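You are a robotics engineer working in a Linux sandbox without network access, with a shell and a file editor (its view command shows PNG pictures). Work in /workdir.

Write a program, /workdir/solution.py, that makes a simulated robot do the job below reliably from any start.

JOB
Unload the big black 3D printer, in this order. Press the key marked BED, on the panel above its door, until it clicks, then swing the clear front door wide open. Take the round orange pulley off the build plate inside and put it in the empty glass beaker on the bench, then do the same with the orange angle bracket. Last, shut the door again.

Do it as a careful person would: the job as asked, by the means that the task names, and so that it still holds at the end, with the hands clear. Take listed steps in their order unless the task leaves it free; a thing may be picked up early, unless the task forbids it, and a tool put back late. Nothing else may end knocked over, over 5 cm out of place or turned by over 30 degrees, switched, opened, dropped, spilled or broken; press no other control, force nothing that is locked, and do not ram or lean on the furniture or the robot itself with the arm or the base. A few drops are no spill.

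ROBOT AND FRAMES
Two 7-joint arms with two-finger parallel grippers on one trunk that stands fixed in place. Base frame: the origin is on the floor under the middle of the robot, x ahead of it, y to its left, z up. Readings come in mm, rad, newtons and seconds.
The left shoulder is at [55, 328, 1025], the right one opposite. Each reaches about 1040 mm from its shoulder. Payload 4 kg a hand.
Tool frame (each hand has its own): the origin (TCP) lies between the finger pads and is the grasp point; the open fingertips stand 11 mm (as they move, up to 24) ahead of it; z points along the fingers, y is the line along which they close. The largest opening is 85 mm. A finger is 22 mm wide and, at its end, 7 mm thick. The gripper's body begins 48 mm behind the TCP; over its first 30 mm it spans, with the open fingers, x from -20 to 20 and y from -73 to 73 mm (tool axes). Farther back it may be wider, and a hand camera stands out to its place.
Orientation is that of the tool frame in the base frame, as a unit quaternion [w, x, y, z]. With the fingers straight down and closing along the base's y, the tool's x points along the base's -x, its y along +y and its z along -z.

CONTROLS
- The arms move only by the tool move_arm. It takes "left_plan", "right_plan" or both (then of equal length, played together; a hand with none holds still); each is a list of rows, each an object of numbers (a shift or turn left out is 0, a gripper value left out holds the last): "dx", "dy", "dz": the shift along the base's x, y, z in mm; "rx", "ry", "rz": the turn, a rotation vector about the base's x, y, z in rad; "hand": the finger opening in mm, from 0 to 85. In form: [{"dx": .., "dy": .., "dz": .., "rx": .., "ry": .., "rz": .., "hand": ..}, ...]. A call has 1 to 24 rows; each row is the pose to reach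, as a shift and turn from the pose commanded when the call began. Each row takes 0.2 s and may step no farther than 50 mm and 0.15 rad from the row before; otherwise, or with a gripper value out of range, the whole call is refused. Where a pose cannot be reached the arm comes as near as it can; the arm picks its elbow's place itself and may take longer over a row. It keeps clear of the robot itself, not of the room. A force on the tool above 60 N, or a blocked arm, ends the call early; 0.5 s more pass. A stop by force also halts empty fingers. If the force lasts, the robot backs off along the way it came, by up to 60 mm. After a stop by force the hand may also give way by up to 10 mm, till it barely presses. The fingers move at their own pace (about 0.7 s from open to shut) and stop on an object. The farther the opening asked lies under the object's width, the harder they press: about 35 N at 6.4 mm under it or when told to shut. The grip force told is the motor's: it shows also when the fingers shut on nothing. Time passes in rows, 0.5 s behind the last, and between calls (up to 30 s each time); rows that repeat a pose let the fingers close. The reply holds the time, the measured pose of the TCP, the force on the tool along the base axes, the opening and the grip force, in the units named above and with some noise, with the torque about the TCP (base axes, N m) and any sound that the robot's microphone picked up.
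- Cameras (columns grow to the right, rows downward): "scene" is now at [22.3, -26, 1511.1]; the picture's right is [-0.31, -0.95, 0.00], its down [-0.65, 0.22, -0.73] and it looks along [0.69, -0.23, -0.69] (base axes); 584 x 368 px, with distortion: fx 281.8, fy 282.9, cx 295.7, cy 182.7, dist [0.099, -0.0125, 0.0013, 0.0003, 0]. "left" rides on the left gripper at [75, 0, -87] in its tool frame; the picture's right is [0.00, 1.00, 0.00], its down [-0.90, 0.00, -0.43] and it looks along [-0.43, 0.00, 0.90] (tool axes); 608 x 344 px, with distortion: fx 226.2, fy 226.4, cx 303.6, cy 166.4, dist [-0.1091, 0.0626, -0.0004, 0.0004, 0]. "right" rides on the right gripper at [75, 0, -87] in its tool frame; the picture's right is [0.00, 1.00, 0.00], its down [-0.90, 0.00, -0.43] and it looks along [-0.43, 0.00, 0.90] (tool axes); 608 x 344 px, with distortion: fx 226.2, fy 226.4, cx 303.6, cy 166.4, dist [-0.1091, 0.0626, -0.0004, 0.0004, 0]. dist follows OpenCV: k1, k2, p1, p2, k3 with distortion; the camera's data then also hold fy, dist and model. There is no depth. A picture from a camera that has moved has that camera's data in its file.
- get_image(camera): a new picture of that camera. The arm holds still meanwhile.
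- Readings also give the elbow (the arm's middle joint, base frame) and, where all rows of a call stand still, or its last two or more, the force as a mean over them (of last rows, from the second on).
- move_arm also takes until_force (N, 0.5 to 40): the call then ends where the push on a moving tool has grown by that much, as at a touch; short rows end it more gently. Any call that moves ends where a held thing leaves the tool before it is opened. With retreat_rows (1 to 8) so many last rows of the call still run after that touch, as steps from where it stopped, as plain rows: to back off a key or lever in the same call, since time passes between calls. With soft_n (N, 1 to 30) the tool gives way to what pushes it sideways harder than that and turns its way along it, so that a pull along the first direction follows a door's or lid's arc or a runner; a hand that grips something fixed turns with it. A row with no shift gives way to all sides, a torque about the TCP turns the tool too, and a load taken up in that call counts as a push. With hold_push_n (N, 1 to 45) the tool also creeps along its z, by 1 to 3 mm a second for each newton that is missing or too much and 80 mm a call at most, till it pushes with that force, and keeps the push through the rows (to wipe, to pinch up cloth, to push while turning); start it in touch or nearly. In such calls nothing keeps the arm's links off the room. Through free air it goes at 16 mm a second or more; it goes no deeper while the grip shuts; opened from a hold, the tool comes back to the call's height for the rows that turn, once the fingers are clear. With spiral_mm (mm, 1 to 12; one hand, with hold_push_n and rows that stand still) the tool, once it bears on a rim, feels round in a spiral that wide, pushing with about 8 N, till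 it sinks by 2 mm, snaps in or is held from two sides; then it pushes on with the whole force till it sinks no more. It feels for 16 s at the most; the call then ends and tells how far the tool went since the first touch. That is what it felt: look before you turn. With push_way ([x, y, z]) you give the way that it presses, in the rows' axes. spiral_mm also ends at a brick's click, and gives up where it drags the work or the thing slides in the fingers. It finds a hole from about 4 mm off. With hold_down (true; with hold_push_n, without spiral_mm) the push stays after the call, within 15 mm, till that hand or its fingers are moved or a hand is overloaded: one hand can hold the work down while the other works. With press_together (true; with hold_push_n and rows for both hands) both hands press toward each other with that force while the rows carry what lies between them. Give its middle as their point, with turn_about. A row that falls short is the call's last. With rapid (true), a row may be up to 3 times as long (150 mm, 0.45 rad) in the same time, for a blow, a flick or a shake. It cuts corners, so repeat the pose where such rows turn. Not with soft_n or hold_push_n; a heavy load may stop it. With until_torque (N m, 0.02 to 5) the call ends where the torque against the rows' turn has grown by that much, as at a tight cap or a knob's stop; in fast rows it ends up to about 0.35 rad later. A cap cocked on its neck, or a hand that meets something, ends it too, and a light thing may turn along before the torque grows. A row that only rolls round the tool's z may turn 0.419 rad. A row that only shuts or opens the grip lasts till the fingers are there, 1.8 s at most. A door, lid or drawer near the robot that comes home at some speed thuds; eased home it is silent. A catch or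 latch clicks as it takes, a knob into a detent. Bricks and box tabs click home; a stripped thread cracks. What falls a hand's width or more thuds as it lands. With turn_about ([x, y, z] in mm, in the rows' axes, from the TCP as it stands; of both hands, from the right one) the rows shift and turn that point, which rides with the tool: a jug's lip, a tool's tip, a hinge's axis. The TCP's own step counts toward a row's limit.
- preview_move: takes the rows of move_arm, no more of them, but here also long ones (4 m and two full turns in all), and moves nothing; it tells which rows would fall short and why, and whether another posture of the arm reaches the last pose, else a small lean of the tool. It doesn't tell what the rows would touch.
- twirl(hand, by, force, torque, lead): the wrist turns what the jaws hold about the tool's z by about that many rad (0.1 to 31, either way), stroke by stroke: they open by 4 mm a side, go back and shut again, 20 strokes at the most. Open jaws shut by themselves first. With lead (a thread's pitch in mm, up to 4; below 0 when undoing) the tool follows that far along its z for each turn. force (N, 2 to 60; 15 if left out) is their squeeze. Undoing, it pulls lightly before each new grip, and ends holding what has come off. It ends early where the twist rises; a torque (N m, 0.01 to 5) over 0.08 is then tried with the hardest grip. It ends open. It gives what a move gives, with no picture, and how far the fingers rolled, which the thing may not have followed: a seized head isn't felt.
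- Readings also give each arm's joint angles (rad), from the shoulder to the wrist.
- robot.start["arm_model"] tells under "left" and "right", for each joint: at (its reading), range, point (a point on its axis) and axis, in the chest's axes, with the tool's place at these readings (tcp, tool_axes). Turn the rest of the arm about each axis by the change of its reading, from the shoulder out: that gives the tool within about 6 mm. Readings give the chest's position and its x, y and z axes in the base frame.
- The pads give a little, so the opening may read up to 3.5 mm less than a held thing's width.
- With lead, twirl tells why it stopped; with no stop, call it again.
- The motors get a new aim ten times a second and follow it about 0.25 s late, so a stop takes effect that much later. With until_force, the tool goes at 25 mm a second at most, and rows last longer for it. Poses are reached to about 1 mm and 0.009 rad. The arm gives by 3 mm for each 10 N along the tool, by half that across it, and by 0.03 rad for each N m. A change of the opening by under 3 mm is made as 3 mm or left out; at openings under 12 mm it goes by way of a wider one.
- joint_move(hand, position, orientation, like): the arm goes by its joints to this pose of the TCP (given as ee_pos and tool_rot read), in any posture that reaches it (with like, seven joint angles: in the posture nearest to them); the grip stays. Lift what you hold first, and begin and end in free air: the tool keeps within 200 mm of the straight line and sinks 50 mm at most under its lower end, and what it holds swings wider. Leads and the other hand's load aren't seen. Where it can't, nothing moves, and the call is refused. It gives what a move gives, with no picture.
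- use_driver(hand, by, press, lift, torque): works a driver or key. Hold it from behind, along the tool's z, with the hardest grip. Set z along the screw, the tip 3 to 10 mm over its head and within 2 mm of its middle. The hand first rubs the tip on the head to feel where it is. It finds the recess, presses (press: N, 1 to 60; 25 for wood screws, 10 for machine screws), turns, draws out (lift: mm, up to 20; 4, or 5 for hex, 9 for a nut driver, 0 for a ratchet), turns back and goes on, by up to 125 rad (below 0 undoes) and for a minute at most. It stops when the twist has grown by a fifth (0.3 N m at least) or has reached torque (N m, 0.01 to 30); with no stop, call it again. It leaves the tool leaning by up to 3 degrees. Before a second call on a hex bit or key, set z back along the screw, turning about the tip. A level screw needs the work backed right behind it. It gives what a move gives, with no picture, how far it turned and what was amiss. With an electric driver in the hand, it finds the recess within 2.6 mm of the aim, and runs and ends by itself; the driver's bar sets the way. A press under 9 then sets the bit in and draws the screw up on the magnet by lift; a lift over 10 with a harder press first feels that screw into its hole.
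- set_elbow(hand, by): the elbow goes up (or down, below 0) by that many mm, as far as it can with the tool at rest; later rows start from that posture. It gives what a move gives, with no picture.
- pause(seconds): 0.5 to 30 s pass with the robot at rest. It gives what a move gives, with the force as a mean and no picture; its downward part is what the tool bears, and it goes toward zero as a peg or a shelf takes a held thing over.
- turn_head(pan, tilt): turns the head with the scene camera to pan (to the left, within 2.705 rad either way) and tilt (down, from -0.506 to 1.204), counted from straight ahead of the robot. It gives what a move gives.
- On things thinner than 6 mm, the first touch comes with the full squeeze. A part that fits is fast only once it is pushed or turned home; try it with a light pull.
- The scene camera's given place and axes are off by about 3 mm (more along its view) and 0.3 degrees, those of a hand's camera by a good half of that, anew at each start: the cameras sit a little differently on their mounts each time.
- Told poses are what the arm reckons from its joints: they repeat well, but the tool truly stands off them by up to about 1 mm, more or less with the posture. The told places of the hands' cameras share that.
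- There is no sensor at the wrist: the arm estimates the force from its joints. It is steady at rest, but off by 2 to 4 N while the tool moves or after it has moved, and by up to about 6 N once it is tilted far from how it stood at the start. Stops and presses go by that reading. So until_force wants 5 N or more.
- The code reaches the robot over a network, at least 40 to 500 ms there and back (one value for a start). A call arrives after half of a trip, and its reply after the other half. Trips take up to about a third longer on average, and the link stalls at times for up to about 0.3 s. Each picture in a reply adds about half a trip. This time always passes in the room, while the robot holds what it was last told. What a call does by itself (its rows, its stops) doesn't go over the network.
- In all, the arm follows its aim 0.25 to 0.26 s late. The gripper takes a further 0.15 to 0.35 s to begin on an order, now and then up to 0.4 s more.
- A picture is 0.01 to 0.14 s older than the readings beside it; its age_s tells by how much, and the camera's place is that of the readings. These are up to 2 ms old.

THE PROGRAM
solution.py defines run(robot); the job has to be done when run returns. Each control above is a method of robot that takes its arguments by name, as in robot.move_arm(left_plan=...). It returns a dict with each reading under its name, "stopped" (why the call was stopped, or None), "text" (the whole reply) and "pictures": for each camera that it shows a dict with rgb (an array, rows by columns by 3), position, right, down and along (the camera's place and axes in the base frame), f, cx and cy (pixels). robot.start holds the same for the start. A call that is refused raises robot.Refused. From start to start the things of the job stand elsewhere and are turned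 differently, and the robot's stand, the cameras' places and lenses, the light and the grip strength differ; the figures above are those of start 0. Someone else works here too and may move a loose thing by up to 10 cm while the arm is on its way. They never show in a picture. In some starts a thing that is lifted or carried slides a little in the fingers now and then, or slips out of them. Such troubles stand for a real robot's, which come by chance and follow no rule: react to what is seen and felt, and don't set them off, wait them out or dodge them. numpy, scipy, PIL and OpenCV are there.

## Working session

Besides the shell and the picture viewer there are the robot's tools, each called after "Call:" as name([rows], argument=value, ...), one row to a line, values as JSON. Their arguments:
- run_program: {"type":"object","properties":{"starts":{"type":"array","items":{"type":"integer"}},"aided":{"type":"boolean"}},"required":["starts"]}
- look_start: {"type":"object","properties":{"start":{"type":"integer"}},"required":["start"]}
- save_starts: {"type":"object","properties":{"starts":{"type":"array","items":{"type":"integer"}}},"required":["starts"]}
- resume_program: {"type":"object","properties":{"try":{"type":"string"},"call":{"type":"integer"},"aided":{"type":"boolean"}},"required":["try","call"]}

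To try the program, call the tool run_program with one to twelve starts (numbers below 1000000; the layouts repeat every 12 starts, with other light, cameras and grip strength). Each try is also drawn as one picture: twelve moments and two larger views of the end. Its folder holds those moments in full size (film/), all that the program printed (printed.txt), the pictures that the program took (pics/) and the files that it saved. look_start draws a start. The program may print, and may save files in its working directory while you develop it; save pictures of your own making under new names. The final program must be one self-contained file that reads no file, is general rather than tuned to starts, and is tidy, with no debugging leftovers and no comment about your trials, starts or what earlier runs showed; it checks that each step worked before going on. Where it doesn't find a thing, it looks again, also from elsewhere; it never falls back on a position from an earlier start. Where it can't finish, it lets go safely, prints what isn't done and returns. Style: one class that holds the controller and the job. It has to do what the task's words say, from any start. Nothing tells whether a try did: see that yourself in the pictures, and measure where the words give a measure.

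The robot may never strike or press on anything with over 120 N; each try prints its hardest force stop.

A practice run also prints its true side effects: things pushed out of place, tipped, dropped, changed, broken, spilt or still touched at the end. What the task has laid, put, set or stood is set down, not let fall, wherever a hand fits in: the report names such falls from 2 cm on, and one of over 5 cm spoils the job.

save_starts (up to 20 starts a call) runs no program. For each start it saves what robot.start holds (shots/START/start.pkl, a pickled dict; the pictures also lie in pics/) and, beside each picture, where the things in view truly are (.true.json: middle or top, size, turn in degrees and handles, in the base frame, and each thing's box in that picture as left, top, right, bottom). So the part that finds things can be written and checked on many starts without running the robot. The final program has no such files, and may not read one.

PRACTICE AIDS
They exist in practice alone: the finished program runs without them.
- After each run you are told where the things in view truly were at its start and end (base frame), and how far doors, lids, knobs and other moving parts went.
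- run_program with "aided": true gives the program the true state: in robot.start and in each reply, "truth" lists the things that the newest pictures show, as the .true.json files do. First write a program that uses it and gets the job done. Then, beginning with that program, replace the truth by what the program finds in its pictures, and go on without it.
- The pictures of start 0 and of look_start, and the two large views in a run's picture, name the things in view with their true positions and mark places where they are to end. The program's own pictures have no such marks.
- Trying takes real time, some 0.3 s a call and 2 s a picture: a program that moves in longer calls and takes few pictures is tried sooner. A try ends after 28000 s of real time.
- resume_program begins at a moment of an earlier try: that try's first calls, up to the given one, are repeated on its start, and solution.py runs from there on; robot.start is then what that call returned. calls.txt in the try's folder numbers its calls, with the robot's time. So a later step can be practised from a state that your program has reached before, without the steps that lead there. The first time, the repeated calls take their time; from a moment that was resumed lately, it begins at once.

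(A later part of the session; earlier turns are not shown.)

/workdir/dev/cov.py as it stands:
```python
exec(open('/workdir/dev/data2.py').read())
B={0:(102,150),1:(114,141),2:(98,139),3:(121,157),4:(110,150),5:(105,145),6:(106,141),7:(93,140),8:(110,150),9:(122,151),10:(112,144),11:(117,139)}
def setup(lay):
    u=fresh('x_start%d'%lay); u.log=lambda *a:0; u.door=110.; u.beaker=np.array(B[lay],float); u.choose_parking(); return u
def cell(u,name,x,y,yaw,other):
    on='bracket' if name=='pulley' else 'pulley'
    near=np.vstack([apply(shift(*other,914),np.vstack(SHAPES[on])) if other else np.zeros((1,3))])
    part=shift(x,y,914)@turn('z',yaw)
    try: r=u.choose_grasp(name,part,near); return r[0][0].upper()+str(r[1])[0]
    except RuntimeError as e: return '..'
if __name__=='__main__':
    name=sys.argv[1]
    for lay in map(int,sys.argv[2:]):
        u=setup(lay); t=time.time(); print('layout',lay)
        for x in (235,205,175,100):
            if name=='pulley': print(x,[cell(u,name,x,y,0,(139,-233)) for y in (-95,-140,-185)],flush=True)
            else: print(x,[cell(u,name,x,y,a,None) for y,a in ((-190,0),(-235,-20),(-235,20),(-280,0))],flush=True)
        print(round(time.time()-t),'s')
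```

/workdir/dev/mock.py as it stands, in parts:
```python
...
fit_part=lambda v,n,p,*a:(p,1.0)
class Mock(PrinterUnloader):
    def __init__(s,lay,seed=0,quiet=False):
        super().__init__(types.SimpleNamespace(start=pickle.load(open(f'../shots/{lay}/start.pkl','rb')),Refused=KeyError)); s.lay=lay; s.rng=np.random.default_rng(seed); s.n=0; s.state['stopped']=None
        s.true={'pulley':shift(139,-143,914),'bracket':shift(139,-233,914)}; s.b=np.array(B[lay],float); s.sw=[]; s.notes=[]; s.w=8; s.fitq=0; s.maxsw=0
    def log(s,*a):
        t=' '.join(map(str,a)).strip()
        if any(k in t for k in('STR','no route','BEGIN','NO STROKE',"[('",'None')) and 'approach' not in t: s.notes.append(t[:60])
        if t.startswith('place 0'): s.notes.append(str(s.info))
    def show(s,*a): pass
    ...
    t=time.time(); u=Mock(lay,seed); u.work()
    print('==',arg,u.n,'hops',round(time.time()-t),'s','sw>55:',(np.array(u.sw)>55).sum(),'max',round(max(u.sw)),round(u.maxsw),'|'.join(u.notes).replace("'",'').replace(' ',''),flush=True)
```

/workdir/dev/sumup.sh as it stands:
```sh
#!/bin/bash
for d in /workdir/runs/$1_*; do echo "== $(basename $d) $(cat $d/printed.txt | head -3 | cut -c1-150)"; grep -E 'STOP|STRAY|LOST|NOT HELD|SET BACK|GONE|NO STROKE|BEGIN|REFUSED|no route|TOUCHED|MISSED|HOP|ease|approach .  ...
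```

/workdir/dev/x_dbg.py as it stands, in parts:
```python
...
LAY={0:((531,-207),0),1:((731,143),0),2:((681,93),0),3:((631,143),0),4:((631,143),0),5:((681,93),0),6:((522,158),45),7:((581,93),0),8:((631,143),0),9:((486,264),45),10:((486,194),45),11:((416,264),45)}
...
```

Call:
run_program(starts=[144,145,146,147,148,149,150,151,152,153,154,155])

```text
start 144: the program ran to its end; ended at 480 s after 224 calls; force stops 0; side effects: none; picture: runs/046_start144/film.png
truly, at the start (base frame, mm): printer bed key middle [529.0, -367.0, 1213.0], slid to -0.0 (shut 0.0, open 2.0); printer door middle [535.0, -395.0, 1013.0], turned to 0.0 degrees (shut 0.0, open 115.0); printed pulley middle [670.0, -350.0, 924.0], turned -90.0 degrees; lab beaker middle [633.0, -57.0, 857.0], turned 9.0 degrees; printed bracket middle [670.0, -440.0, 931.0], turned -90.0 degrees; printer heat key middle [529.0, -344.0, 1213.0], slid to -0.0 (shut 0.0, open 2.0); printer model key middle [529.0, -321.0, 1213.0], slid to -0.0 (shut 0.0, open 2.0); lamp pouch middle [556.0, 448.0, 823.0], turned -48.0 degrees; fan pouch middle [620.0, 329.0, 836.0], turned -60.0 degrees; dial pouch middle [620.0, 310.0, 822.0], turned -52.0 degrees; beeper pouch middle [616.0, 403.0, 822.0], turned -30.0 degrees; build plate middle [719.0, -394.0, 918.0], turned -90.0 degrees; light sensor pouch middle [599.0, 530.0, 822.0], turned -119.0 degrees; push switch pouch middle [662.0, 448.0, 824.0], turned -34.0 degrees; display hand middle [663.0, 82.0, 983.0], turned -90.0 degrees
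truly, at the end (base frame, mm): printer bed key middle [529.0, -367.0, 1213.0], slid to -0.0 (shut 0.0, open 2.0); printer door middle [535.0, -395.0, 1013.0], turned to -0.0 degrees (shut 0.0, open 115.0); lab beaker middle [633.0, -57.0, 857.0], turned 9.0 degrees; printed bracket middle [635.0, -55.0, 851.0], turned -153.0 degrees
truly, parts that move: printer bed key slides from 0 (shut) to 2 (open) mm: -0 at the start, -0 to 1.6 on the way, -0 at the end; printer door turns from 0 (shut) to 115 (open) degrees: 0 at the start, 0 to 110.5 on the way, -0 at the end; printer heat key slides from 0 (shut) to 2 (open) mm: -0 at the start, -0 to -0 on the way, -0 at the end; printer model key slides from 0 (shut) to 2 (open) mm: -0 at the start, -0 to -0 on the way, -0 at the end; printer lid turns from 0 (shut) to 100 (open) degrees: -0 at the start, -0 to -0 on the way, -0 at the end; printer start key slides from 0 (shut) to 2 (open) mm: -0 at the start, -0 to -0 on the way, -0 at the end; printer stop key slides from 0 (shut) to 2 (open) mm: -0 at the start, -0 to -0 on the way, -0 at the end; printer gantry slides from -80 (shut) to 120 (open) mm: 120 at the start, 120 to 120 on the way, 120 at the end

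start 145: the program ran to its end; ended at 417 s after 204 calls; force stops 0; side effects: none; picture: runs/046_start145/film.png
truly, at the start (base frame, mm): printer bed key middle [729.0, -17.0, 1213.0], slid to -0.0 (shut 0.0, open 2.0); printer door middle [735.0, -45.0, 1013.0], turned to 0.0 degrees (shut 0.0, open 115.0); printed pulley middle [870.0, 0.0, 924.0], turned -90.0 degrees; lab beaker middle [845.0, 284.0, 857.0], turned -85.0 degrees; printed bracket middle [870.0, -90.0, 931.0], turned -90.0 degrees; laminated sign middle [747.0, -560.0, 1144.0], turned -90.0 degrees; printer stop key middle [729.0, -79.0, 1213.0], slid to -0.0 (shut 0.0, open 2.0)
truly, at the end (base frame, mm): printer bed key middle [729.0, -17.0, 1213.0], slid to -0.0 (shut 0.0, open 2.0); printer door middle [735.0, -45.0, 1013.0], turned to 0.0 degrees (shut 0.0, open 115.0); lab beaker middle [845.0, 284.0, 857.0], turned -85.0 degrees; printed bracket middle [846.0, 283.0, 875.0], turned -137.0 degrees
truly, parts that move: printer bed key slides from 0 (shut) to 2 (open) mm: -0 at the start, -0 to 1.7 on the way, -0 at the end; printer door turns from 0 (shut) to 115 (open) degrees: 0 at the start, 0 to 109.9 on the way, 0 at the end; printer stop key slides from 0 (shut) to 2 (open) mm: -0 at the start, -0 to -0 on the way, -0 at the end; printer model key slides from 0 (shut) to 2 (open) mm: -0 at the start, -0 to -0 on the way, -0 at the end; printer heat key slides from 0 (shut) to 2 (open) mm: -0 at the start, -0 to -0 on the way, -0 at the end; printer start key slides from 0 (shut) to 2 (open) mm: -0 at the start, -0 to -0 on the way, -0 at the end; printer lid turns from 0 (shut) to 100 (open) degrees: -0 at the start, -0 to -0 on the way,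 -0 at the end; printer gantry slides from -80 (shut) to 120 (open) mm: 120 at the start, 120 to 120 on the way, 120 at the end

start 146: the program ran to its end; ended at 489 s after 257 calls; force stops 0; side effects: none; picture: runs/046_start146/film.png
truly, at the start (base frame, mm): printer bed key middle [679.0, -67.0, 1213.0], slid to -0.0 (shut 0.0, open 2.0); printer door middle [685.0, -95.0, 1013.0], turned to 0.0 degrees (shut 0.0, open 115.0); printed pulley middle [820.0, -50.0, 924.0], turned -90.0 degrees; lab beaker middle [779.0, 232.0, 857.0], turned -92.0 degrees; printed bracket middle [820.0, -140.0, 931.0], turned -90.0 degrees; printer stop key middle [679.0, -129.0, 1213.0], slid to -0.0 (shut 0.0, open 2.0); printer start key middle [679.0, -105.0, 1213.0], slid to -0.0 (shut 0.0, open 2.0); laminated sign middle [697.0, -610.0, 1144.0], turned -90.0 degrees; printer heat key middle [679.0, -44.0, 1213.0], slid to -0.0 (shut 0.0, open 2.0); printer model key middle [679.0, -21.0, 1213.0], slid to -0.0 (shut 0.0, open 2.0)
truly, at the end (base frame, mm): printer bed key middle [679.0, -67.0, 1213.0], slid to -0.0 (shut 0.0, open 2.0); printer door middle [685.0, -95.0, 1013.0], turned to 0.0 degrees (shut 0.0, open 115.0); lab beaker middle [779.0, 232.0, 857.0], turned -92.0 degrees; printed bracket middle [779.0, 228.0, 851.0], turned -160.0 degrees
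truly, parts that move: printer bed key slides from 0 (shut) to 2 (open) mm: -0 at the start, -0 to 1.7 on the way, -0 at the end; printer door turns from 0 (shut) to 115 (open) degrees: 0 at the start, 0 to 110.1 on the way, 0 at the end; printer stop key slides from 0 (shut) to 2 (open) mm: -0 at the start, -0 to -0 on the way, -0 at the end; printer start key slides from 0 (shut) to 2 (open) mm: -0 at the start, -0 to -0 on the way, -0 at the end; printer heat key slides from 0 (shut) to 2 (open) mm: -0 at the start, -0 to -0 on the way, -0 at the end; printer model key slides from 0 (shut) to 2 (open) mm: -0 at the start, -0 to -0 on the way, -0 at the end; printer lid turns from 0 (shut) to 100 (open) degrees: -0 at the start, -0 to -0 on the way, -0 at the end; printer gantry slides from -80 (shut) to 120 (open) mm: 120 at the start, 120 to 120 on the way, 120 at the end

start 147: the program ran to its end; ended at 467 s after 246 calls; force stops 0; side effects: none; picture: runs/046_start147/film.png
truly, at the start (base frame, mm): printer bed key middle [629.0, -17.0, 1213.0], slid to -0.0 (shut 0.0, open 2.0); printer door middle [635.0, -45.0, 1013.0], turned to 0.0 degrees (shut 0.0, open 115.0); printed pulley middle [770.0, 0.0, 924.0], turned -90.0 degrees; lab beaker middle [752.0, 300.0, 857.0], turned -171.0 degrees; printed bracket middle [770.0, -90.0, 931.0], turned -90.0 degrees; laminated sign middle [647.0, -560.0, 1144.0], turned -90.0 degrees; printer stop key middle [629.0, -79.0, 1213.0], slid to -0.0 (shut 0.0, open 2.0); printer start key middle [629.0, -55.0, 1213.0], slid to -0.0 (shut 0.0, open 2.0); card linkage middle [673.0, -529.0, 1271.0], turned -90.0 degrees; printer model key middle [629.0, 29.0, 1213.0], slid to -0.0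 (shut 0.0, open 2.0); printer heat key middle [629.0, 6.0, 1213.0], slid to -0.0 (shut 0.0, open 2.0); display hand lead middle [670.0, 340.0, 805.0]
truly, at the end (base frame, mm): printer bed key middle [629.0, -17.0, 1213.0], slid to -0.0 (shut 0.0, open 2.0); printer door middle [635.0, -45.0, 1013.0], turned to -0.0 degrees (shut 0.0, open 115.0); lab beaker middle [752.0, 301.0, 857.0], turned -171.0 degrees; printed bracket middle [750.0, 300.0, 851.0], turned -133.0 degrees
truly, parts that move: printer bed key slides from 0 (shut) to 2 (open) mm: -0 at the start, -0 to 1.6 on the way, -0 at the end; printer door turns from 0 (shut) to 115 (open) degrees: 0 at the start, 0 to 110.8 on the way, -0 at the end; printer stop key slides from 0 (shut) to 2 (open) mm: -0 at the start, -0 to -0 on the way, -0 at the end; printer start key slides from 0 (shut) to 2 (open) mm: -0 at the start, -0 to -0 on the way, -0 at the end; printer model key slides from 0 (shut) to 2 (open) mm: -0 at the start, -0 to -0 on the way, -0 at the end; printer heat key slides from 0 (shut) to 2 (open) mm: -0 at the start, -0 to -0 on the way, -0 at the end; printer lid turns from 0 (shut) to 100 (open) degrees: -0 at the start, -0 to -0 on the way, -0 at the end; printer gantry slides from -80 (shut) to 120 (open) mm: 120 at the start, 120 to 120 on the way, 120 at the end

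start 148: the program ran to its end; ended at 512 s after 259 calls; force stops 0; side effects: none; picture: runs/046_start148/film.png
truly, at the start (base frame, mm): printer bed key middle [629.0, -17.0, 1213.0], slid to -0.0 (shut 0.0, open 2.0); printer door middle [635.0, -45.0, 1013.0], turned to 0.0 degrees (shut 0.0, open 115.0); printed pulley middle [770.0, 0.0, 924.0], turned -90.0 degrees; lab beaker middle [736.0, 292.0, 857.0], turned -89.0 degrees; printed bracket middle [770.0, -90.0, 931.0], turned -90.0 degrees; laminated sign middle [647.0, -560.0, 1144.0], turned -90.0 degrees; printer stop key middle [629.0, -79.0, 1213.0], slid to -0.0 (shut 0.0, open 2.0); printer start key middle [629.0, -55.0, 1213.0], slid to -0.0 (shut 0.0, open 2.0); card linkage middle [673.0, -529.0, 1271.0], turned -90.0 degrees; printer model key middle [629.0, 29.0, 1213.0], slid to -0.0 (shut 0.0, open 2.0); printer heat key middle [629.0, 6.0, 1213.0], slid to -0.0 (shut 0.0, open 2.0); display hand lead middle [670.0, 340.0, 805.0]
truly, at the end (base frame, mm): printer bed key middle [629.0, -17.0, 1213.0], slid to -0.0 (shut 0.0, open 2.0); printer door middle [635.0, -45.0, 1013.0], turned to -0.0 degrees (shut 0.0, open 115.0); lab beaker middle [736.0, 292.0, 857.0], turned -89.0 degrees; printed bracket middle [738.0, 291.0, 851.0], turned -176.0 degrees
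truly, parts that move: printer bed key slides from 0 (shut) to 2 (open) mm: -0 at the start, -0 to 1.7 on the way, -0 at the end; printer door turns from 0 (shut) to 115 (open) degrees: 0 at the start, 0 to 110.6 on the way, -0 at the end; printer stop key slides from 0 (shut) to 2 (open) mm: -0 at the start, -0 to -0 on the way, -0 at the end; printer start key slides from 0 (shut) to 2 (open) mm: -0 at the start, -0 to -0 on the way, -0 at the end; printer model key slides from 0 (shut) to 2 (open) mm: -0 at the start, -0 to -0 on the way, -0 at the end; printer heat key slides from 0 (shut) to 2 (open) mm: -0 at the start, -0 to -0 on the way, -0 at the end; printer lid turns from 0 (shut) to 100 (open) degrees: -0 at the start, -0 to -0 on the way, -0 at the end; printer gantry slides from -80 (shut) to 120 (open) mm: 120 at the start, 120 to 120 on the way, 120 at the end

start 149: the program ran to its end; ended at 510 s after 249 calls; force stops 0; side effects: none; picture: runs/046_start149/film.png
truly, at the start (base frame, mm): printer bed key middle [679.0, -67.0, 1213.0], slid to -0.0 (shut 0.0, open 2.0); printer door middle [685.0, -95.0, 1013.0], turned to 0.0 degrees (shut 0.0, open 115.0); printed pulley middle [820.0, -50.0, 924.0], turned -90.0 degrees; lab beaker middle [800.0, 247.0, 857.0], turned -173.0 degrees; printed bracket middle [820.0, -140.0, 931.0], turned -90.0 degrees; printer stop key middle [679.0, -129.0, 1213.0], slid to -0.0 (shut 0.0, open 2.0); printer start key middle [679.0, -105.0, 1213.0], slid to -0.0 (shut 0.0, open 2.0); laminated sign middle [697.0, -610.0, 1144.0], turned -90.0 degrees; printer heat key middle [679.0, -44.0, 1213.0], slid to -0.0 (shut 0.0, open 2.0); printer model key middle [679.0, -21.0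, 1213.0], slid to -0.0 (shut 0.0, open 2.0)
truly, at the end (base frame, mm): printer bed key middle [679.0, -67.0, 1213.0], slid to -0.0 (shut 0.0, open 2.0); printer door middle [685.0, -95.0, 1013.0], turned to 0.0 degrees (shut 0.0, open 115.0); lab beaker middle [800.0, 247.0, 857.0], turned -173.0 degrees; printed bracket middle [801.0, 245.0, 851.0], turned -141.0 degrees
truly, parts that move: printer bed key slides from 0 (shut) to 2 (open) mm: -0 at the start, -0 to 1.7 on the way, -0 at the end; printer door turns from 0 (shut) to 115 (open) degrees: 0 at the start, 0 to 110 on the way, 0 at the end; printer stop key slides from 0 (shut) to 2 (open) mm: -0 at the start, -0 to -0 on the way, -0 at the end; printer start key slides from 0 (shut) to 2 (open) mm: -0 at the start, -0 to -0 on the way, -0 at the end; printer heat key slides from 0 (shut) to 2 (open) mm: -0 at the start, -0 to -0 on the way, -0 at the end; printer model key slides from 0 (shut) to 2 (open) mm: -0 at the start, -0 to -0 on the way, -0 at the end; printer lid turns from 0 (shut) to 100 (open) degrees: -0 at the start, -0 to -0 on the way, -0 at the end; printer gantry slides from -80 (shut) to 120 (open) mm: 120 at the start, 120 to 120 on the way, 120 at the end

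start 150: the program ran to its end; ended at 533 s after 262 calls; force stops 0; side effects: none; picture: runs/046_start150/film.png
truly, at the start (base frame, mm): printer bed key middle [633.0, 44.0, 1213.0], slid to -0.0 (shut 0.0, open 2.0); printer door middle [658.0, 28.0, 1013.0], turned to 0.0 degrees (shut 0.0, open 115.0); printed pulley middle [721.0, 156.0, 924.0], turned -45.0 degrees; lab beaker middle [497.0, 333.0, 857.0], turned 34.0 degrees; printed bracket middle [785.0, 92.0, 931.0], turned -45.0 degrees; display hand middle [411.0, 456.0, 983.0], turned -45.0 degrees; display hand light button middle [457.0, 417.0, 827.0], slid to -0.0 (shut 0.0, open 2.0); display hand lead middle [410.0, 326.0, 805.0]; printer model key middle [601.0, 76.0, 1213.0], slid to -0.0 (shut 0.0, open 2.0); tied lead hank middle [544.0, 453.0, 824.0], turned 15.0 degrees; printer heat key middle [617.0, 60.0, 1213.0], slid to -0.0 (shut 0.0, open 2.0); light string reel middle [332.0, 576.0, 831.0], turned -45.0 degrees; dial pouch middle [219.0, 586.0, 822.0], turned -7.0 degrees; fan pouch middle [206.0, 600.0, 836.0], turned -15.0 degrees; printer start key middle [660.0, 17.0, 1213.0], slid to -0.0 (shut 0.0, open 2.0); tied lead hank middle [553.0, 588.0, 824.0], turned -45.0 degrees
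truly, at the end (base frame, mm): printer bed key middle [633.0, 44.0, 1213.0], slid to -0.0 (shut 0.0, open 2.0); printer door middle [658.0, 28.0, 1013.0], turned to -0.0 degrees (shut 0.0, open 115.0); lab beaker middle [496.0, 333.0, 857.0], turned 34.0 degrees; printed bracket middle [497.0, 333.0, 851.0], turned -91.0 degrees; lamp pouch middle [76.0, 639.0, 823.0], turned -3.0 degrees; light sensor pouch middle [49.0, 728.0, 822.0], turned -74.0 degrees
truly, parts that move: printer bed key slides from 0 (shut) to 2 (open) mm: -0 at the start, -0 to 1.7 on the way, -0 at the end; printer door turns from 0 (shut) to 115 (open) degrees: 0 at the start, 0 to 110.3 on the way, -0 at the end; display hand light button slides from 0 (shut) to 2 (open) mm: -0 at the start, -0 to -0 on the way, -0 at the end; printer model key slides from 0 (shut) to 2 (open) mm: -0 at the start, -0 to -0 on the way, -0 at the end; printer heat key slides from 0 (shut) to 2 (open) mm: -0 at the start, -0 to -0 on the way, -0 at the end; printer start key slides from 0 (shut) to 2 (open) mm: -0 at the start, -0 to -0 on the way, -0 at the end; printer stop key slides from 0 (shut) to 2 (open) mm: -0 at the start, -0 to -0 on the way, -0 at the end; printer lid turns from 0 (shut) to 100 (open) degrees: -0 at the start, -0 to -0 on the way, -0 at the end

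start 151: the program ran to its end; ended at 500 s after 250 calls; force stops 0; side effects: none; picture: runs/046_start151/film.png
truly, at the start (base frame, mm): printer bed key middle [579.0, -67.0, 1213.0], slid to -0.0 (shut 0.0, open 2.0); printer door middle [585.0, -95.0, 1013.0], turned to 0.0 degrees (shut 0.0, open 115.0); printed pulley middle [720.0, -50.0, 924.0], turned -90.0 degrees; lab beaker middle [674.0, 233.0, 857.0], turned 82.0 degrees; printed bracket middle [720.0, -140.0, 931.0], turned -90.0 degrees; printer stop key middle [579.0, -129.0, 1213.0], slid to -0.0 (shut 0.0, open 2.0); printer start key middle [579.0, -105.0, 1213.0], slid to -0.0 (shut 0.0, open 2.0); laminated sign middle [597.0, -610.0, 1144.0], turned -90.0 degrees; printer heat key middle [579.0, -44.0, 1213.0], slid to -0.0 (shut 0.0, open 2.0); printer model key middle [579.0, -21.0, 1213.0], slid to -0.0 (shut 0.0, open 2.0); display hand middle [713.0, 382.0, 983.0], turned -90.0 degrees; display hand lead middle [620.0, 290.0, 805.0]
truly, at the end (base frame, mm): printer bed key middle [579.0, -67.0, 1213.0], slid to -0.0 (shut 0.0, open 2.0); printer door middle [585.0, -95.0, 1013.0], turned to 0.0 degrees (shut 0.0, open 115.0); lab beaker middle [673.0, 233.0, 857.0], turned 82.0 degrees; printed bracket middle [675.0, 234.0, 851.0], turned 162.0 degrees
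truly, parts that move: printer bed key slides from 0 (shut) to 2 (open) mm: -0 at the start, -0 to 1.8 on the way, -0 at the end; printer door turns from 0 (shut) to 115 (open) degrees: 0 at the start, 0 to 110.5 on the way, 0 at the end; printer stop key slides from 0 (shut) to 2 (open) mm: -0 at the start, -0 to -0 on the way, -0 at the end; printer start key slides from 0 (shut) to 2 (open) mm: -0 at the start, -0 to -0 on the way, -0 at the end; printer heat key slides from 0 (shut) to 2 (open) mm: -0 at the start, -0 to -0 on the way, -0 at the end; printer model key slides from 0 (shut) to 2 (open) mm: -0 at the start, -0 to -0 on the way, -0 at the end; printer lid turns from 0 (shut) to 100 (open) degrees: -0 at the start, -0 to -0 on the way, -0 at the end; printer gantry slides from -80 (shut) to 120 (open) mm: 120 at the start, 120 to 120 on the way, 120 at the end

start 152: the program ran to its end; ended at 508 s after 257 calls; force stops 0; side effects: none; picture: runs/046_start152/film.png
truly, at the start (base frame, mm): printer bed key middle [629.0, -17.0, 1213.0], slid to -0.0 (shut 0.0, open 2.0); printer door middle [635.0, -45.0, 1013.0], turned to 0.0 degrees (shut 0.0, open 115.0); printed pulley middle [770.0, 0.0, 924.0], turned -90.0 degrees; lab beaker middle [725.0, 287.0, 857.0], turned 172.0 degrees; printed bracket middle [770.0, -90.0, 931.0], turned -90.0 degrees; laminated sign middle [647.0, -560.0, 1144.0], turned -90.0 degrees; printer stop key middle [629.0, -79.0, 1213.0], slid to -0.0 (shut 0.0, open 2.0); printer start key middle [629.0, -55.0, 1213.0], slid to -0.0 (shut 0.0, open 2.0); card linkage middle [673.0, -529.0, 1271.0], turned -90.0 degrees; printer model key middle [629.0, 29.0, 1213.0], slid to -0.0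 (shut 0.0, open 2.0); printer heat key middle [629.0, 6.0, 1213.0], slid to -0.0 (shut 0.0, open 2.0); display hand lead middle [670.0, 340.0, 805.0]
truly, at the end (base frame, mm): printer bed key middle [629.0, -17.0, 1213.0], slid to -0.0 (shut 0.0, open 2.0); printer door middle [635.0, -45.0, 1013.0], turned to -0.0 degrees (shut 0.0, open 115.0); lab beaker middle [724.0, 287.0, 857.0], turned 172.0 degrees; printed bracket middle [724.0, 287.0, 851.0], turned -154.0 degrees
truly, parts that move: printer bed key slides from 0 (shut) to 2 (open) mm: -0 at the start, -0 to 1.6 on the way, -0 at the end; printer door turns from 0 (shut) to 115 (open) degrees: 0 at the start, 0 to 110 on the way, -0 at the end; printer stop key slides from 0 (shut) to 2 (open) mm: -0 at the start, -0 to -0 on the way, -0 at the end; printer start key slides from 0 (shut) to 2 (open) mm: -0 at the start, -0 to -0 on the way, -0 at the end; printer model key slides from 0 (shut) to 2 (open) mm: -0 at the start, -0 to -0 on the way, -0 at the end; printer heat key slides from 0 (shut) to 2 (open) mm: -0 at the start, -0 to -0 on the way, -0 at the end; printer lid turns from 0 (shut) to 100 (open) degrees: -0 at the start, -0 to -0 on the way, -0 at the end; printer gantry slides from -80 (shut) to 120 (open) mm: 120 at the start, 120 to 120 on the way, 120 at the end

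start 153: the program ran to its end; ended at 440 s after 214 calls; force stops 0; side effects: none; picture: runs/046_start153/film.png
truly, at the start (base frame, mm): printer bed key middle [598.0, 150.0, 1213.0], slid to -0.0 (shut 0.0, open 2.0); printer door middle [623.0, 134.0, 1013.0], turned to 0.0 degrees (shut 0.0, open 115.0); printed pulley middle [686.0, 262.0, 924.0], turned -45.0 degrees; lab beaker middle [465.0, 457.0, 857.0], turned -39.0 degrees; printed bracket middle [750.0, 198.0, 931.0], turned -45.0 degrees; printer model key middle [566.0, 182.0, 1213.0], slid to -0.0 (shut 0.0, open 2.0); printer heat key middle [582.0, 166.0, 1213.0], slid to -0.0 (shut 0.0, open 2.0); display hand middle [375.0, 562.0, 983.0], turned -45.0 degrees; display hand lead middle [375.0, 432.0, 805.0]; printer start key middle [625.0, 123.0, 1213.0], slid to -0.0 (shut 0.0, open 2.0); printer stop key middle [642.0, 106.0, 1213.0], slid to -0.0 (shut 0.0, open 2.0); tied lead hank middle [509.0, 559.0, 824.0], turned 15.0 degrees; build plate middle [751.0, 265.0, 918.0], turned -45.0 degrees
truly, at the end (base frame, mm): printer bed key middle [598.0, 150.0, 1213.0], slid to -0.0 (shut 0.0, open 2.0); printer door middle [623.0, 134.0, 1013.0], turned to -0.0 degrees (shut 0.0, open 115.0); lab beaker middle [465.0, 457.0, 857.0], turned -39.0 degrees; printed bracket middle [464.0, 456.0, 874.0], turned -72.0 degrees; fan pouch middle [171.0, 706.0, 836.0], turned -15.0 degrees; lamp pouch middle [41.0, 745.0, 823.0], turned -3.0 degrees; beeper pouch middle [116.0, 756.0, 822.0], turned 15.0 degrees; dial pouch middle [184.0, 693.0, 822.0], turned -7.0 degrees; push switch pouch middle [116.0, 820.0, 824.0], turned 11.0 degrees; light sensor pouch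 middle [14.0, 834.0, 822.0], turned -74.0 degrees; timer pouch middle [233.0, 819.0, 836.0], turned -3.0 degrees; light string reel middle [297.0, 682.0, 831.0], turned -45.0 degrees; display hand middle [375.0, 562.0, 983.0], turned -45.0 degrees; motor pack box middle [134.0, 978.0, 880.0], turned -6.0 degrees; tilt sensor pouch middle [130.0, 937.0, 822.0], turned 3.0 degrees
truly, parts that move: printer bed key slides from 0 (shut) to 2 (open) mm: -0 at the start, -0 to 1.6 on the way, -0 at the end; printer door turns from 0 (shut) to 115 (open) degrees: 0 at the start, 0 to 109.9 on the way, -0 at the end; printer model key slides from 0 (shut) to 2 (open) mm: -0 at the start, -0 to -0 on the way, -0 at the end; printer heat key slides from 0 (shut) to 2 (open) mm: -0 at the start, -0 to -0 on the way, -0 at the end; printer start key slides from 0 (shut) to 2 (open) mm: -0 at the start, -0 to -0 on the way, -0 at the end; printer stop key slides from 0 (shut) to 2 (open) mm: -0 at the start, -0 to -0 on the way, -0 at the end; printer lid turns from 0 (shut) to 100 (open) degrees: -0 at the start, -0 to -0 on the way, -0 at the end; printer gantry slides from -80 (shut) to 120 (open) mm: 120 at the start, 120 to 120 on the way, 120 at the end

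start 154: the program ran to its end; ended at 506 s after 239 calls; force stops 0; side effects: none; picture: runs/046_start154/film.png
truly, at the start (base frame, mm): printer bed key middle [598.0, 79.0, 1213.0], slid to -0.0 (shut 0.0, open 2.0); printer door middle [623.0, 64.0, 1013.0], turned to 0.0 degrees (shut 0.0, open 115.0); printed pulley middle [686.0, 191.0, 924.0], turned -45.0 degrees; lab beaker middle [463.0, 375.0, 857.0], turned 81.0 degrees; printed bracket middle [750.0, 127.0, 931.0], turned -45.0 degrees; display hand middle [375.0, 492.0, 983.0], turned -45.0 degrees; printer model key middle [566.0, 112.0, 1213.0], slid to -0.0 (shut 0.0, open 2.0); display hand lead middle [375.0, 361.0, 805.0]; printer heat key middle [582.0, 95.0, 1213.0], slid to -0.0 (shut 0.0, open 2.0); tied lead hank middle [509.0, 488.0, 824.0], turned 15.0 degrees; printer start key middle [625.0, 52.0, 1213.0], slid to -0.0 (shut 0.0, open 2.0); printer stop key middle [642.0, 35.0, 1213.0], slid to -0.0 (shut 0.0, open 2.0); light string reel middle [297.0, 611.0, 831.0], turned -45.0 degrees; tied lead hank middle [518.0, 624.0, 824.0], turned -45.0 degrees
truly, at the end (base frame, mm): printer bed key middle [598.0, 79.0, 1213.0], slid to -0.0 (shut 0.0, open 2.0); printer door middle [623.0, 64.0, 1013.0], turned to -0.0 degrees (shut 0.0, open 115.0); printed pulley middle [462.0, 386.0, 836.0], turned 6.0 degrees; lab beaker middle [463.0, 375.0, 857.0], turned 81.0 degrees; printed bracket middle [464.0, 377.0, 875.0], turned -89.0 degrees; fan pouch middle [171.0, 636.0, 836.0], turned -15.0 degrees; lamp pouch middle [41.0, 675.0, 823.0], turned -3.0 degrees; beeper pouch middle [116.0, 685.0, 822.0], turned 15.0 degrees; push switch pouch middle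 [116.0, 750.0, 824.0], turned 11.0 degrees; dial pouch middle [184.0, 622.0, 822.0], turned -7.0 degrees; timer pouch middle [233.0, 748.0, 836.0], turned -3.0 degrees; motor pack box middle [134.0, 907.0, 880.0], turned -6.0 degrees; servo pouch middle [225.0, 762.0, 822.0], turned -15.0 degrees; light string reel middle [297.0, 611.0, 831.0], turned -45.0 degrees; tilt sensor pouch middle [130.0, 866.0, 822.0], turned 3.0 degrees; display hand middle [375.0, 492.0, 983.0], turned -45.0 degrees
truly, parts that move: printer bed key slides from 0 (shut) to 2 (open) mm: -0 at the start, -0 to 1.7 on the way, -0 at the end; printer door turns from 0 (shut) to 115 (open) degrees: 0 at the start, 0 to 110.1 on the way, -0 at the end; printer model key slides from 0 (shut) to 2 (open) mm: -0 at the start, -0 to -0 on the way, -0 at the end; printer heat key slides from 0 (shut) to 2 (open) mm: -0 at the start, -0 to -0 on the way, -0 at the end; printer start key slides from 0 (shut) to 2 (open) mm: -0 at the start, -0 to -0 on the way, -0 at the end; printer stop key slides from 0 (shut) to 2 (open) mm: -0 at the start, -0 to -0 on the way, -0 at the end; printer lid turns from 0 (shut) to 100 (open) degrees: -0 at the start, -0 to -0 on the way, -0 at the end; printer gantry slides from -80 (shut) to 120 (open) mm: 120 at the start, 120 to 120 on the way, 120 at the end

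start 155: the program ran to its end; ended at 505 s after 246 calls; force stops 0; side effects: none; picture: runs/046_start155/film.png
truly, at the start (base frame, mm): printer bed key middle [527.0, 150.0, 1213.0], slid to -0.0 (shut 0.0, open 2.0); printer door middle [552.0, 134.0, 1013.0], turned to 0.0 degrees (shut 0.0, open 115.0); printed pulley middle [615.0, 262.0, 924.0], turned -45.0 degrees; lab beaker middle [400.0, 445.0, 857.0], turned 62.0 degrees; printed bracket middle [679.0, 198.0, 931.0], turned -45.0 degrees; display hand middle [305.0, 562.0, 983.0], turned -45.0 degrees; printer model key middle [495.0, 182.0, 1213.0], slid to -0.0 (shut 0.0, open 2.0); display hand lead middle [304.0, 432.0, 805.0]; printer heat key middle [511.0, 166.0, 1213.0], slid to -0.0 (shut 0.0, open 2.0); tied lead hank middle [438.0, 559.0, 824.0], turned 15.0 degrees; printer start key middle [554.0, 123.0, 1213.0], slid to -0.0 (shut 0.0, open 2.0); light string reel middle [226.0, 682.0, 831.0], turned -45.0 degrees; printer stop key middle [571.0, 106.0, 1213.0], slid to -0.0 (shut 0.0, open 2.0); tied lead hank middle [447.0, 694.0, 824.0], turned -45.0 degrees; build plate middle [681.0, 265.0, 918.0], turned -45.0 degrees; three-d printer middle [741.0, 319.0, 1060.0], turned -45.0 degrees
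truly, at the end (base frame, mm): printer bed key middle [527.0, 150.0, 1213.0], slid to -0.0 (shut 0.0, open 2.0); printer door middle [552.0, 134.0, 1013.0], turned to 0.0 degrees (shut 0.0, open 115.0); printed pulley middle [403.0, 452.0, 824.0], turned -31.0 degrees; lab beaker middle [400.0, 445.0, 857.0], turned 62.0 degrees; printed bracket middle [399.0, 447.0, 851.0], turned -79.0 degrees; fan pouch middle [100.0, 706.0, 836.0], turned -15.0 degrees; dial pouch middle [113.0, 693.0, 822.0], turned -7.0 degrees; display hand middle [305.0, 562.0, 983.0], turned -45.0 degrees; beeper pouch middle [45.0, 756.0, 822.0], turned 15.0 degrees; light string reel middle [226.0, 682.0, 831.0], turned -45.0 degrees; lamp pouch middle [-30.0, 745.0, 823.0], turned -3.0 degrees; timer pouch middle [162.0, 819.0, 836.0], turned -3.0 degrees; push switch pouch middle [46.0, 820.0, 824.0], turned 11.0 degrees; servo pouch middle [155.0, 833.0, 822.0], turned -15.0 degrees; light sensor pouch middle [-57.0, 834.0, 822.0], turned -74.0 degrees; motor pack box middle [63.0, 978.0, 880.0], turned -6.0 degrees
truly, parts that move: printer bed key slides from 0 (shut) to 2 (open) mm: -0 at the start, -0 to 1.7 on the way, -0 at the end; printer door turns from 0 (shut) to 115 (open) degrees: 0 at the start, 0 to 110.3 on the way, 0 at the end; printer model key slides from 0 (shut) to 2 (open) mm: -0 at the start, -0 to -0 on the way, -0 at the end; printer heat key slides from 0 (shut) to 2 (open) mm: -0 at the start, -0 to -0 on the way, -0 at the end; printer start key slides from 0 (shut) to 2 (open) mm: -0 at the start, -0 to -0 on the way, -0 at the end; printer stop key slides from 0 (shut) to 2 (open) mm: -0 at the start, -0 to -0 on the way, -0 at the end; printer lid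 turns from 0 (shut) to 100 (open) degrees: -0 at the start, -0 to -0 on the way, -0 at the end; printer gantry slides from -80 (shut) to 120 (open) mm: 120 at the start, 120 to 120 on the way, 120 at the end
```

```bash
cd /workdir/dev; cp ../solution.py sol_046.py; ./sumup.sh 046 6 | tr '\n' ' ' | sed 's/== /\n/g' | cut -c1-420; echo; for d in ../runs/04[56]_*; do echo -n "${d: -3} "; grep 'in hand' $d/log.txt | sed 's/\[ */[/g; s/  */ /g' | awk '{gsub(/\[|\]/,""); printf "%s(%.0f,%.0f,%.0f) ",$4,$5,$7,$9}'; echo; done | tail -12
```

```text
046_start144  [99.5] BEGIN failed right 32 0.026225920233740485 0 822 69 429  
046_start145  0 354 754 231  
046_start146  [135.5] ease 96.66666666666667 -6.084707297465464 16 1533 614 612  
046_start147  0 842 657 512  
046_start148  110 1519 474 501  
046_start149  1933 150 302 113  
046_start150  0 1338 185 251  
046_start151  8 698 594 421  
046_start152  [221.9] HOP left [ 1.2 0.8 0.85 1.7 -2.58 0. 1.87] [-0. -0. -0. 0. 0.31 -0. -0.3 ]  [266.2] rim [-0.63 0.61] 0.78 0.46  82 1236 503 408  
046_start153  0 786 132 747  
046_start154  [16.7] HOP left [-2.66 0.04 -1.04 1.54 0.3 1.57 -1.51] [ 0.34 -0.03 0.37 0.01 -0.03 -0.01 0.02]  [98.2] STRAYED right -6.779093537057747 3.2672293123600866 43 854 703 791  
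046_start155  [216.4] approach 0 0.31 [-1.63 2.54] 0.0 None  [482.7] ease 26.666666666666664 -6.701876063004234 22 1371 116 385  

144 1.0(2,-1,0) 1.0(-1,1,-0) 1.0(-0,2,-3) 0.99(1,0,2) 0.9(0,0,0) 0.9(0,0,0) 
145 0.99(1,-2,2) 1.0(-2,3,2) 0.99(2,-1,3) 0.97(2,-1,1) 0.9(0,0,0) 0.96(-4,8,-2) 
146 0.99(1,-1,-1) 0.99(-3,-3,1) 0.99(-0,1,0) 0.96(1,-3,3) 0.86(0,0,0) 0.95(-6,6,-7) 
147 0.98(1,-3,2) 0.99(-1,1,3) 0.99(0,0,-6) 0.99(1,-0,4) 0.9(-3,3,-3) 0.97(-1,2,-1) 
148 0.99(2,-2,2) 0.99(-1,0,9) 0.99(-1,2,2) 0.99(2,-3,3) 0.87(-6,6,-2) 0.94(-1,3,-7) 
149 0.99(2,-3,1) 1.0(-3,4,1) 1.0(-0,0,1) 0.98(1,-2,2) 0.84(-7,7,-3) 0.99(-1,1,-2) 
150 1.0(2,-3,2) 1.0(-0,1,2) 1.0(-0,1,3) 0.98(4,-5,3) 0.9(0,0,0) 0.9(-6,8,-5) 
151 0.98(1,-1,-0) 1.0(-1,1,0) 1.0(1,0,0) 1.0(1,-0,0) 0.9(0,0,0) 0.99(-4,6,-2) 
152 1.0(2,-2,-0) 1.0(-1,0,4) 0.99(-0,1,-2) 0.98(1,-1,3) 0.91(-4,6,-2) 0.95(-1,2,-2) 
153 0.99(0,-1,2) 1.0(-3,-4,5) 1.0(-1,-5,1) 0.98(3,-1,1) 0.98(-1,6,5) 0.94(-1,2,-2) 
154 1.0(2,-2,-3) 1.0(1,-1,4) 1.0(-1,2,2) 0.99(1,-4,2) 0.98(-2,4,1) 0.92(-1,1,-3) 
155 0.99(1,-1,2) 1.0(-1,1,-0) 1.0(1,0,2) 0.99(2,-2,2) 1.0(-5,2,-4) 0.9(0,0,0) 
```

View /workdir/runs/046_start153/film.png

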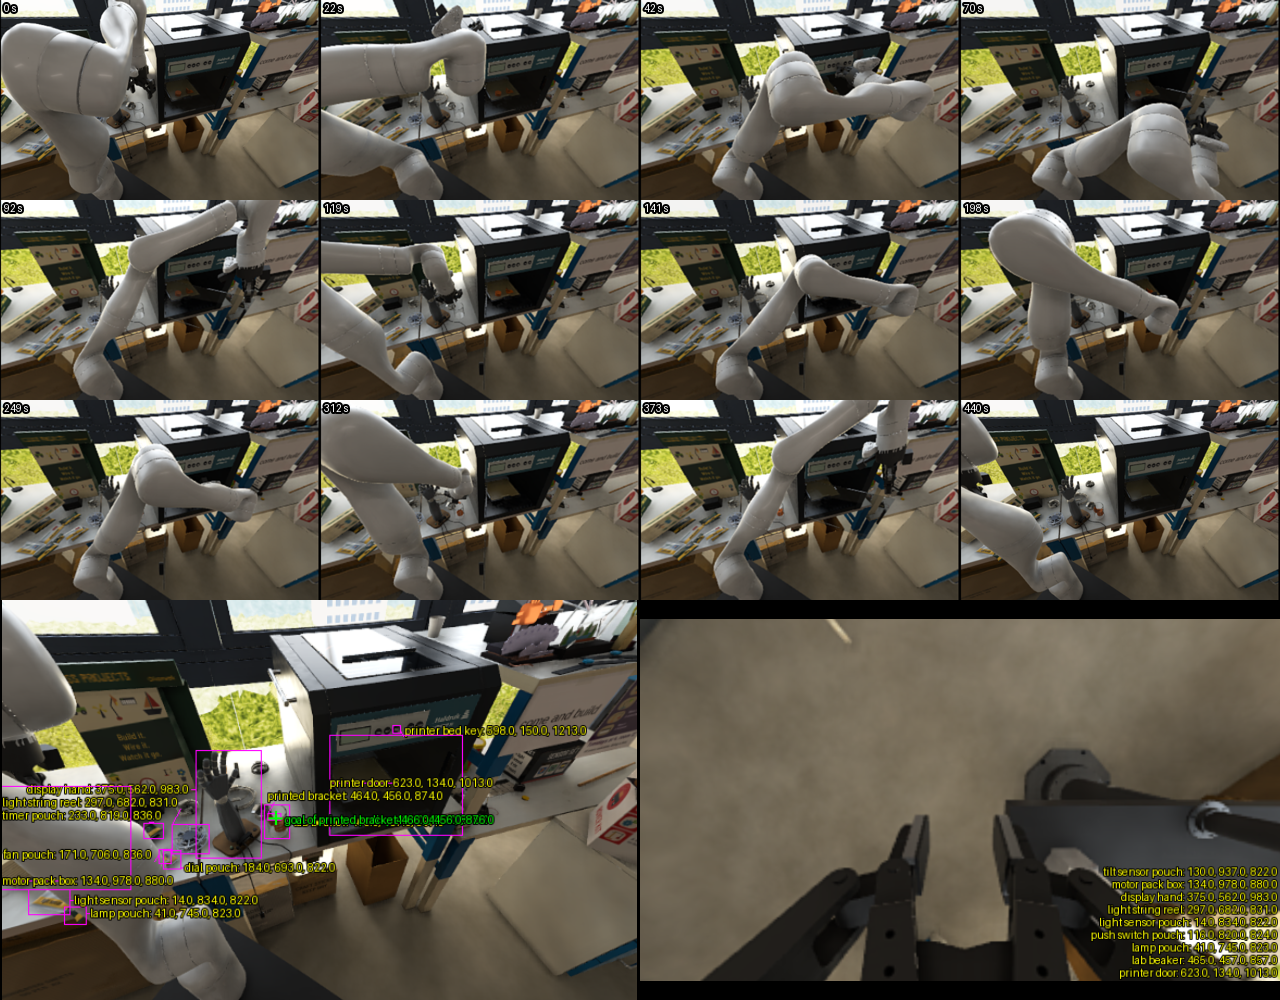

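```bash
cd /workdir/dev && export OMP_NUM_THREADS=1 OPENBLAS_NUM_THREADS=1; python3 - <<'EOF'
s=open('mock.py').read()
s=s.replace("open(f'../shots/{lay}/start.pkl','rb')","open(f'../shots/{lay if lay<12 else 4}/start.pkl','rb')")
s=s.replace("class Mock(","""EXTRA=[((581,143),0),((731,93),0),((781,143),0),((631,43),0),((581,-157),0),((531,-107),0),((481,-207),0),((681,243),0),((531,143),0),((631,-57),0),
((451,229),45),((557,193),45),((522,300),45),((380,300),45),((557,123),45),((416,194),45),((593,87),45),((451,370),45),((640,-100),-20),((560,200),22)]
_r=np.random.default_rng(1)
for k,e in enumerate(EXTRA): LAY[12+k]=e; B[12+k]=(108+_r.uniform(-15,15),148+_r.uniform(-12,12))
class Mock(""")
s=s.replace("print('==',arg,","print('==',arg,LAY[lay],")
open('mock.py','w').write(s)
EOF
(timeout 570 python3 mock.py 12 13 14 15 16 17 18 19 20 21 > m1.txt 2>&1 & timeout 570 python3 mock.py 22 23 24 25 26 27 28 29 30 31 > m2.txt 2>&1; wait); cat m1.txt m2.txt | sed 's/right/R/g; s/left/L/g; s/sw>55.* max [0-9]* [0-9]*//' | cut -c1-230
```

```text
== 12 ((581, 143), 0) 132 hops 63 s  [(L,25),(R,70),(L,110.0)]|L|((55,0),10,2,8.8)|L|((20,60),-30,43,9.6)|[(L,70),(R,25),(L,0.0)]
== 13 ((731, 93), 0) 92 hops 56 s  [(R,25),(R,70),(L,110.0)]|L|((55,0),0,2,8.8)|L|((20,45),-30,40,7.7)|[(L,70),(R,25),(L,0.0)]
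== 14 ((781, 143), 0) 78 hops 57 s  [(R,40),(R,70),(L,110.0)]|L|((55,0),0,2,8.8)|L|((30,60),-30,46,7.0)|[(L,0.0)]
== 15 ((631, 43), 0) 128 hops 65 s  [(R,40),(R,70),(L,110.0)]|L|((50,0),0,1,8.9)|L|((20,60),-30,43,9.6)|[(L,70),(R,25),(L,0.0)]
== 16 ((581, -157), 0) 93 hops 49 s  NOSTROKEL0|NOSTROKEL0|[(R,55),(R,110.0)]|R|((45,0),-10,-1,9.1)|R|((45,45),-20,46,4.2)|[(R,55),(R,0.0)]
== 17 ((531, -107), 0) 79 hops 48 s  NOSTROKEL0|[(R,40),(R,110.0)]|NOPLATEVIEW|R|((55,45),-10,1,8.8)|NOPLATEVIEW|R|((40,60),-20,46,5.7)|[(R,40),(R,0.0)]
Stopped, since no arm can swing the door on. Not done: open the door, put the pulley in the beaker, put the bracket in the beaker, shut the door, draw the arms back.
Traceback (most recent call last):
  File "<string>", line 1412, in work
  File "<string>", line 1405, in <lambda>
  File "<string>", line 1126, in move_door
RuntimeError: no arm can swing the door on

During handling of the above exception, another exception occurred:

Traceback (most recent call last):
  File "/workdir/dev/mock.py", line 46, in <module>
    t=time.time(); u=Mock(lay,seed); u.work()
                                     ~~~~~~^^
  File "<string>", line 1415, in work
  File "<string>", line 1400, in let_go
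  File "/workdir/dev/mock.py", line 24, in move
    if o.get('until_force') and s.door==0 and o['speed']==2: return 'touch'
                                              ~^^^^^^^^^
KeyError: 'speed'
== 22 ((451, 229), 45) 111 hops 64 s  [(R,40),(L,110.0)]|L|((60,-15),10,0,8.8)|L|((50,30),10,42,3.3)|[(L,55),(L,25),(R,0.0)]
== 23 ((557, 193), 45) 112 hops 58 s  [(R,25),(L,55),(R,110.0)]|R|((45,30),0,-3,8.8)|R|((30,60),-20,46,7.4)|[(R,55),(L,25),(R,0.0)]
== 24 ((522, 300), 45) 103 hops 56 s  [(R,25),(L,70),(R,110.0)]|L|((60,-15),10,0,8.8)|L|((45,45),10,46,3.9)|[(R,70),(R,0.0)]
== 25 ((380, 300), 45) 130 hops 65 s  [(R,25),(L,110.0)]|L|((70,-15),10,3,8.8)|L|((50,15),-160,29,3.0)|[(L,25),(L,0.0)]
== 26 ((557, 123), 45) 66 hops 45 s  [(R,25),(R,55),(R,110.0)]|R|((50,0),0,-1,9.1)|R|((40,45),0,46,4.7)|[(R,70),(R,25),(R,0.0)]
== 27 ((416, 194), 45) 117 hops 64 s  [(R,25),(L,110.0)]|L|((70,0),10,5,8.9)|R|((55,45),-10,46,2.6)|[(L,40),(R,0.0)]
== 28 ((593, 87), 45) 143 hops 59 s  [(R,40),(L,70),(R,110.0)]|R|((40,0),-10,-3,9.5)|R|((20,75),-20,44,9.3)|[(R,70),(L,40),(R,0.0)]
== 29 ((451, 370), 45) 118 hops 65 s  [(L,70),(L,110.0)]|L|((60,-15),10,0,8.8)|L|((55,30),20,40,2.9)|[(L,70),(L,0.0)]
== 30 ((640, -100), -20) 69 hops 56 s  [(L,70),(L,110.0)]|L|((55,0),0,1,8.9)|L|((20,60),-10,42,10.1)|[(L,0.0)]
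```

```bash
cd /workdir/dev; cat mk.sh; wc -l *.py | head -40; grep -c DBG a_head.py b_parts.py c_plan.py d_move.py e_see.py g_job.py z_run.py
```

```text
#!/bin/bash
cd /workdir/dev; cat a_head.py b_parts.py c_plan.py d_move.py e_see.py g_job.py x_dbg.py z_run.py > ../solution.py
   136 a_head.py
     1 am.py
   363 b_parts.py
   356 b_prev.py
   275 c_plan.py
    18 cov.py
   128 d_move.py
    16 data.py
    34 data2.py
    14 e1.py
    27 e2.py
    31 e3.py
    21 e4.py
    32 e5.py
    19 e6.py
   138 e_prev.py
   139 e_see.py
    19 f1.py
    18 f2.py
     9 f3.py
   375 g_job.py
   309 g_old.py
    31 kin0.py
    21 kin_look.py
    57 lib0.py
    18 mkt.py
    47 mock.py
    11 mont.py
     5 off.py
  1394 sol_023.py
  1447 sol_046.py
     5 t1.py
     9 t10.py
    45 t11.py
    45 t12.py
    45 t13.py
     7 t14.py
     9 t15.py
    18 t16.py
     8 t17.py
a_head.py:0
b_parts.py:3
c_plan.py:0
d_move.py:10
e_see.py:7
g_job.py:24
z_run.py:0
```

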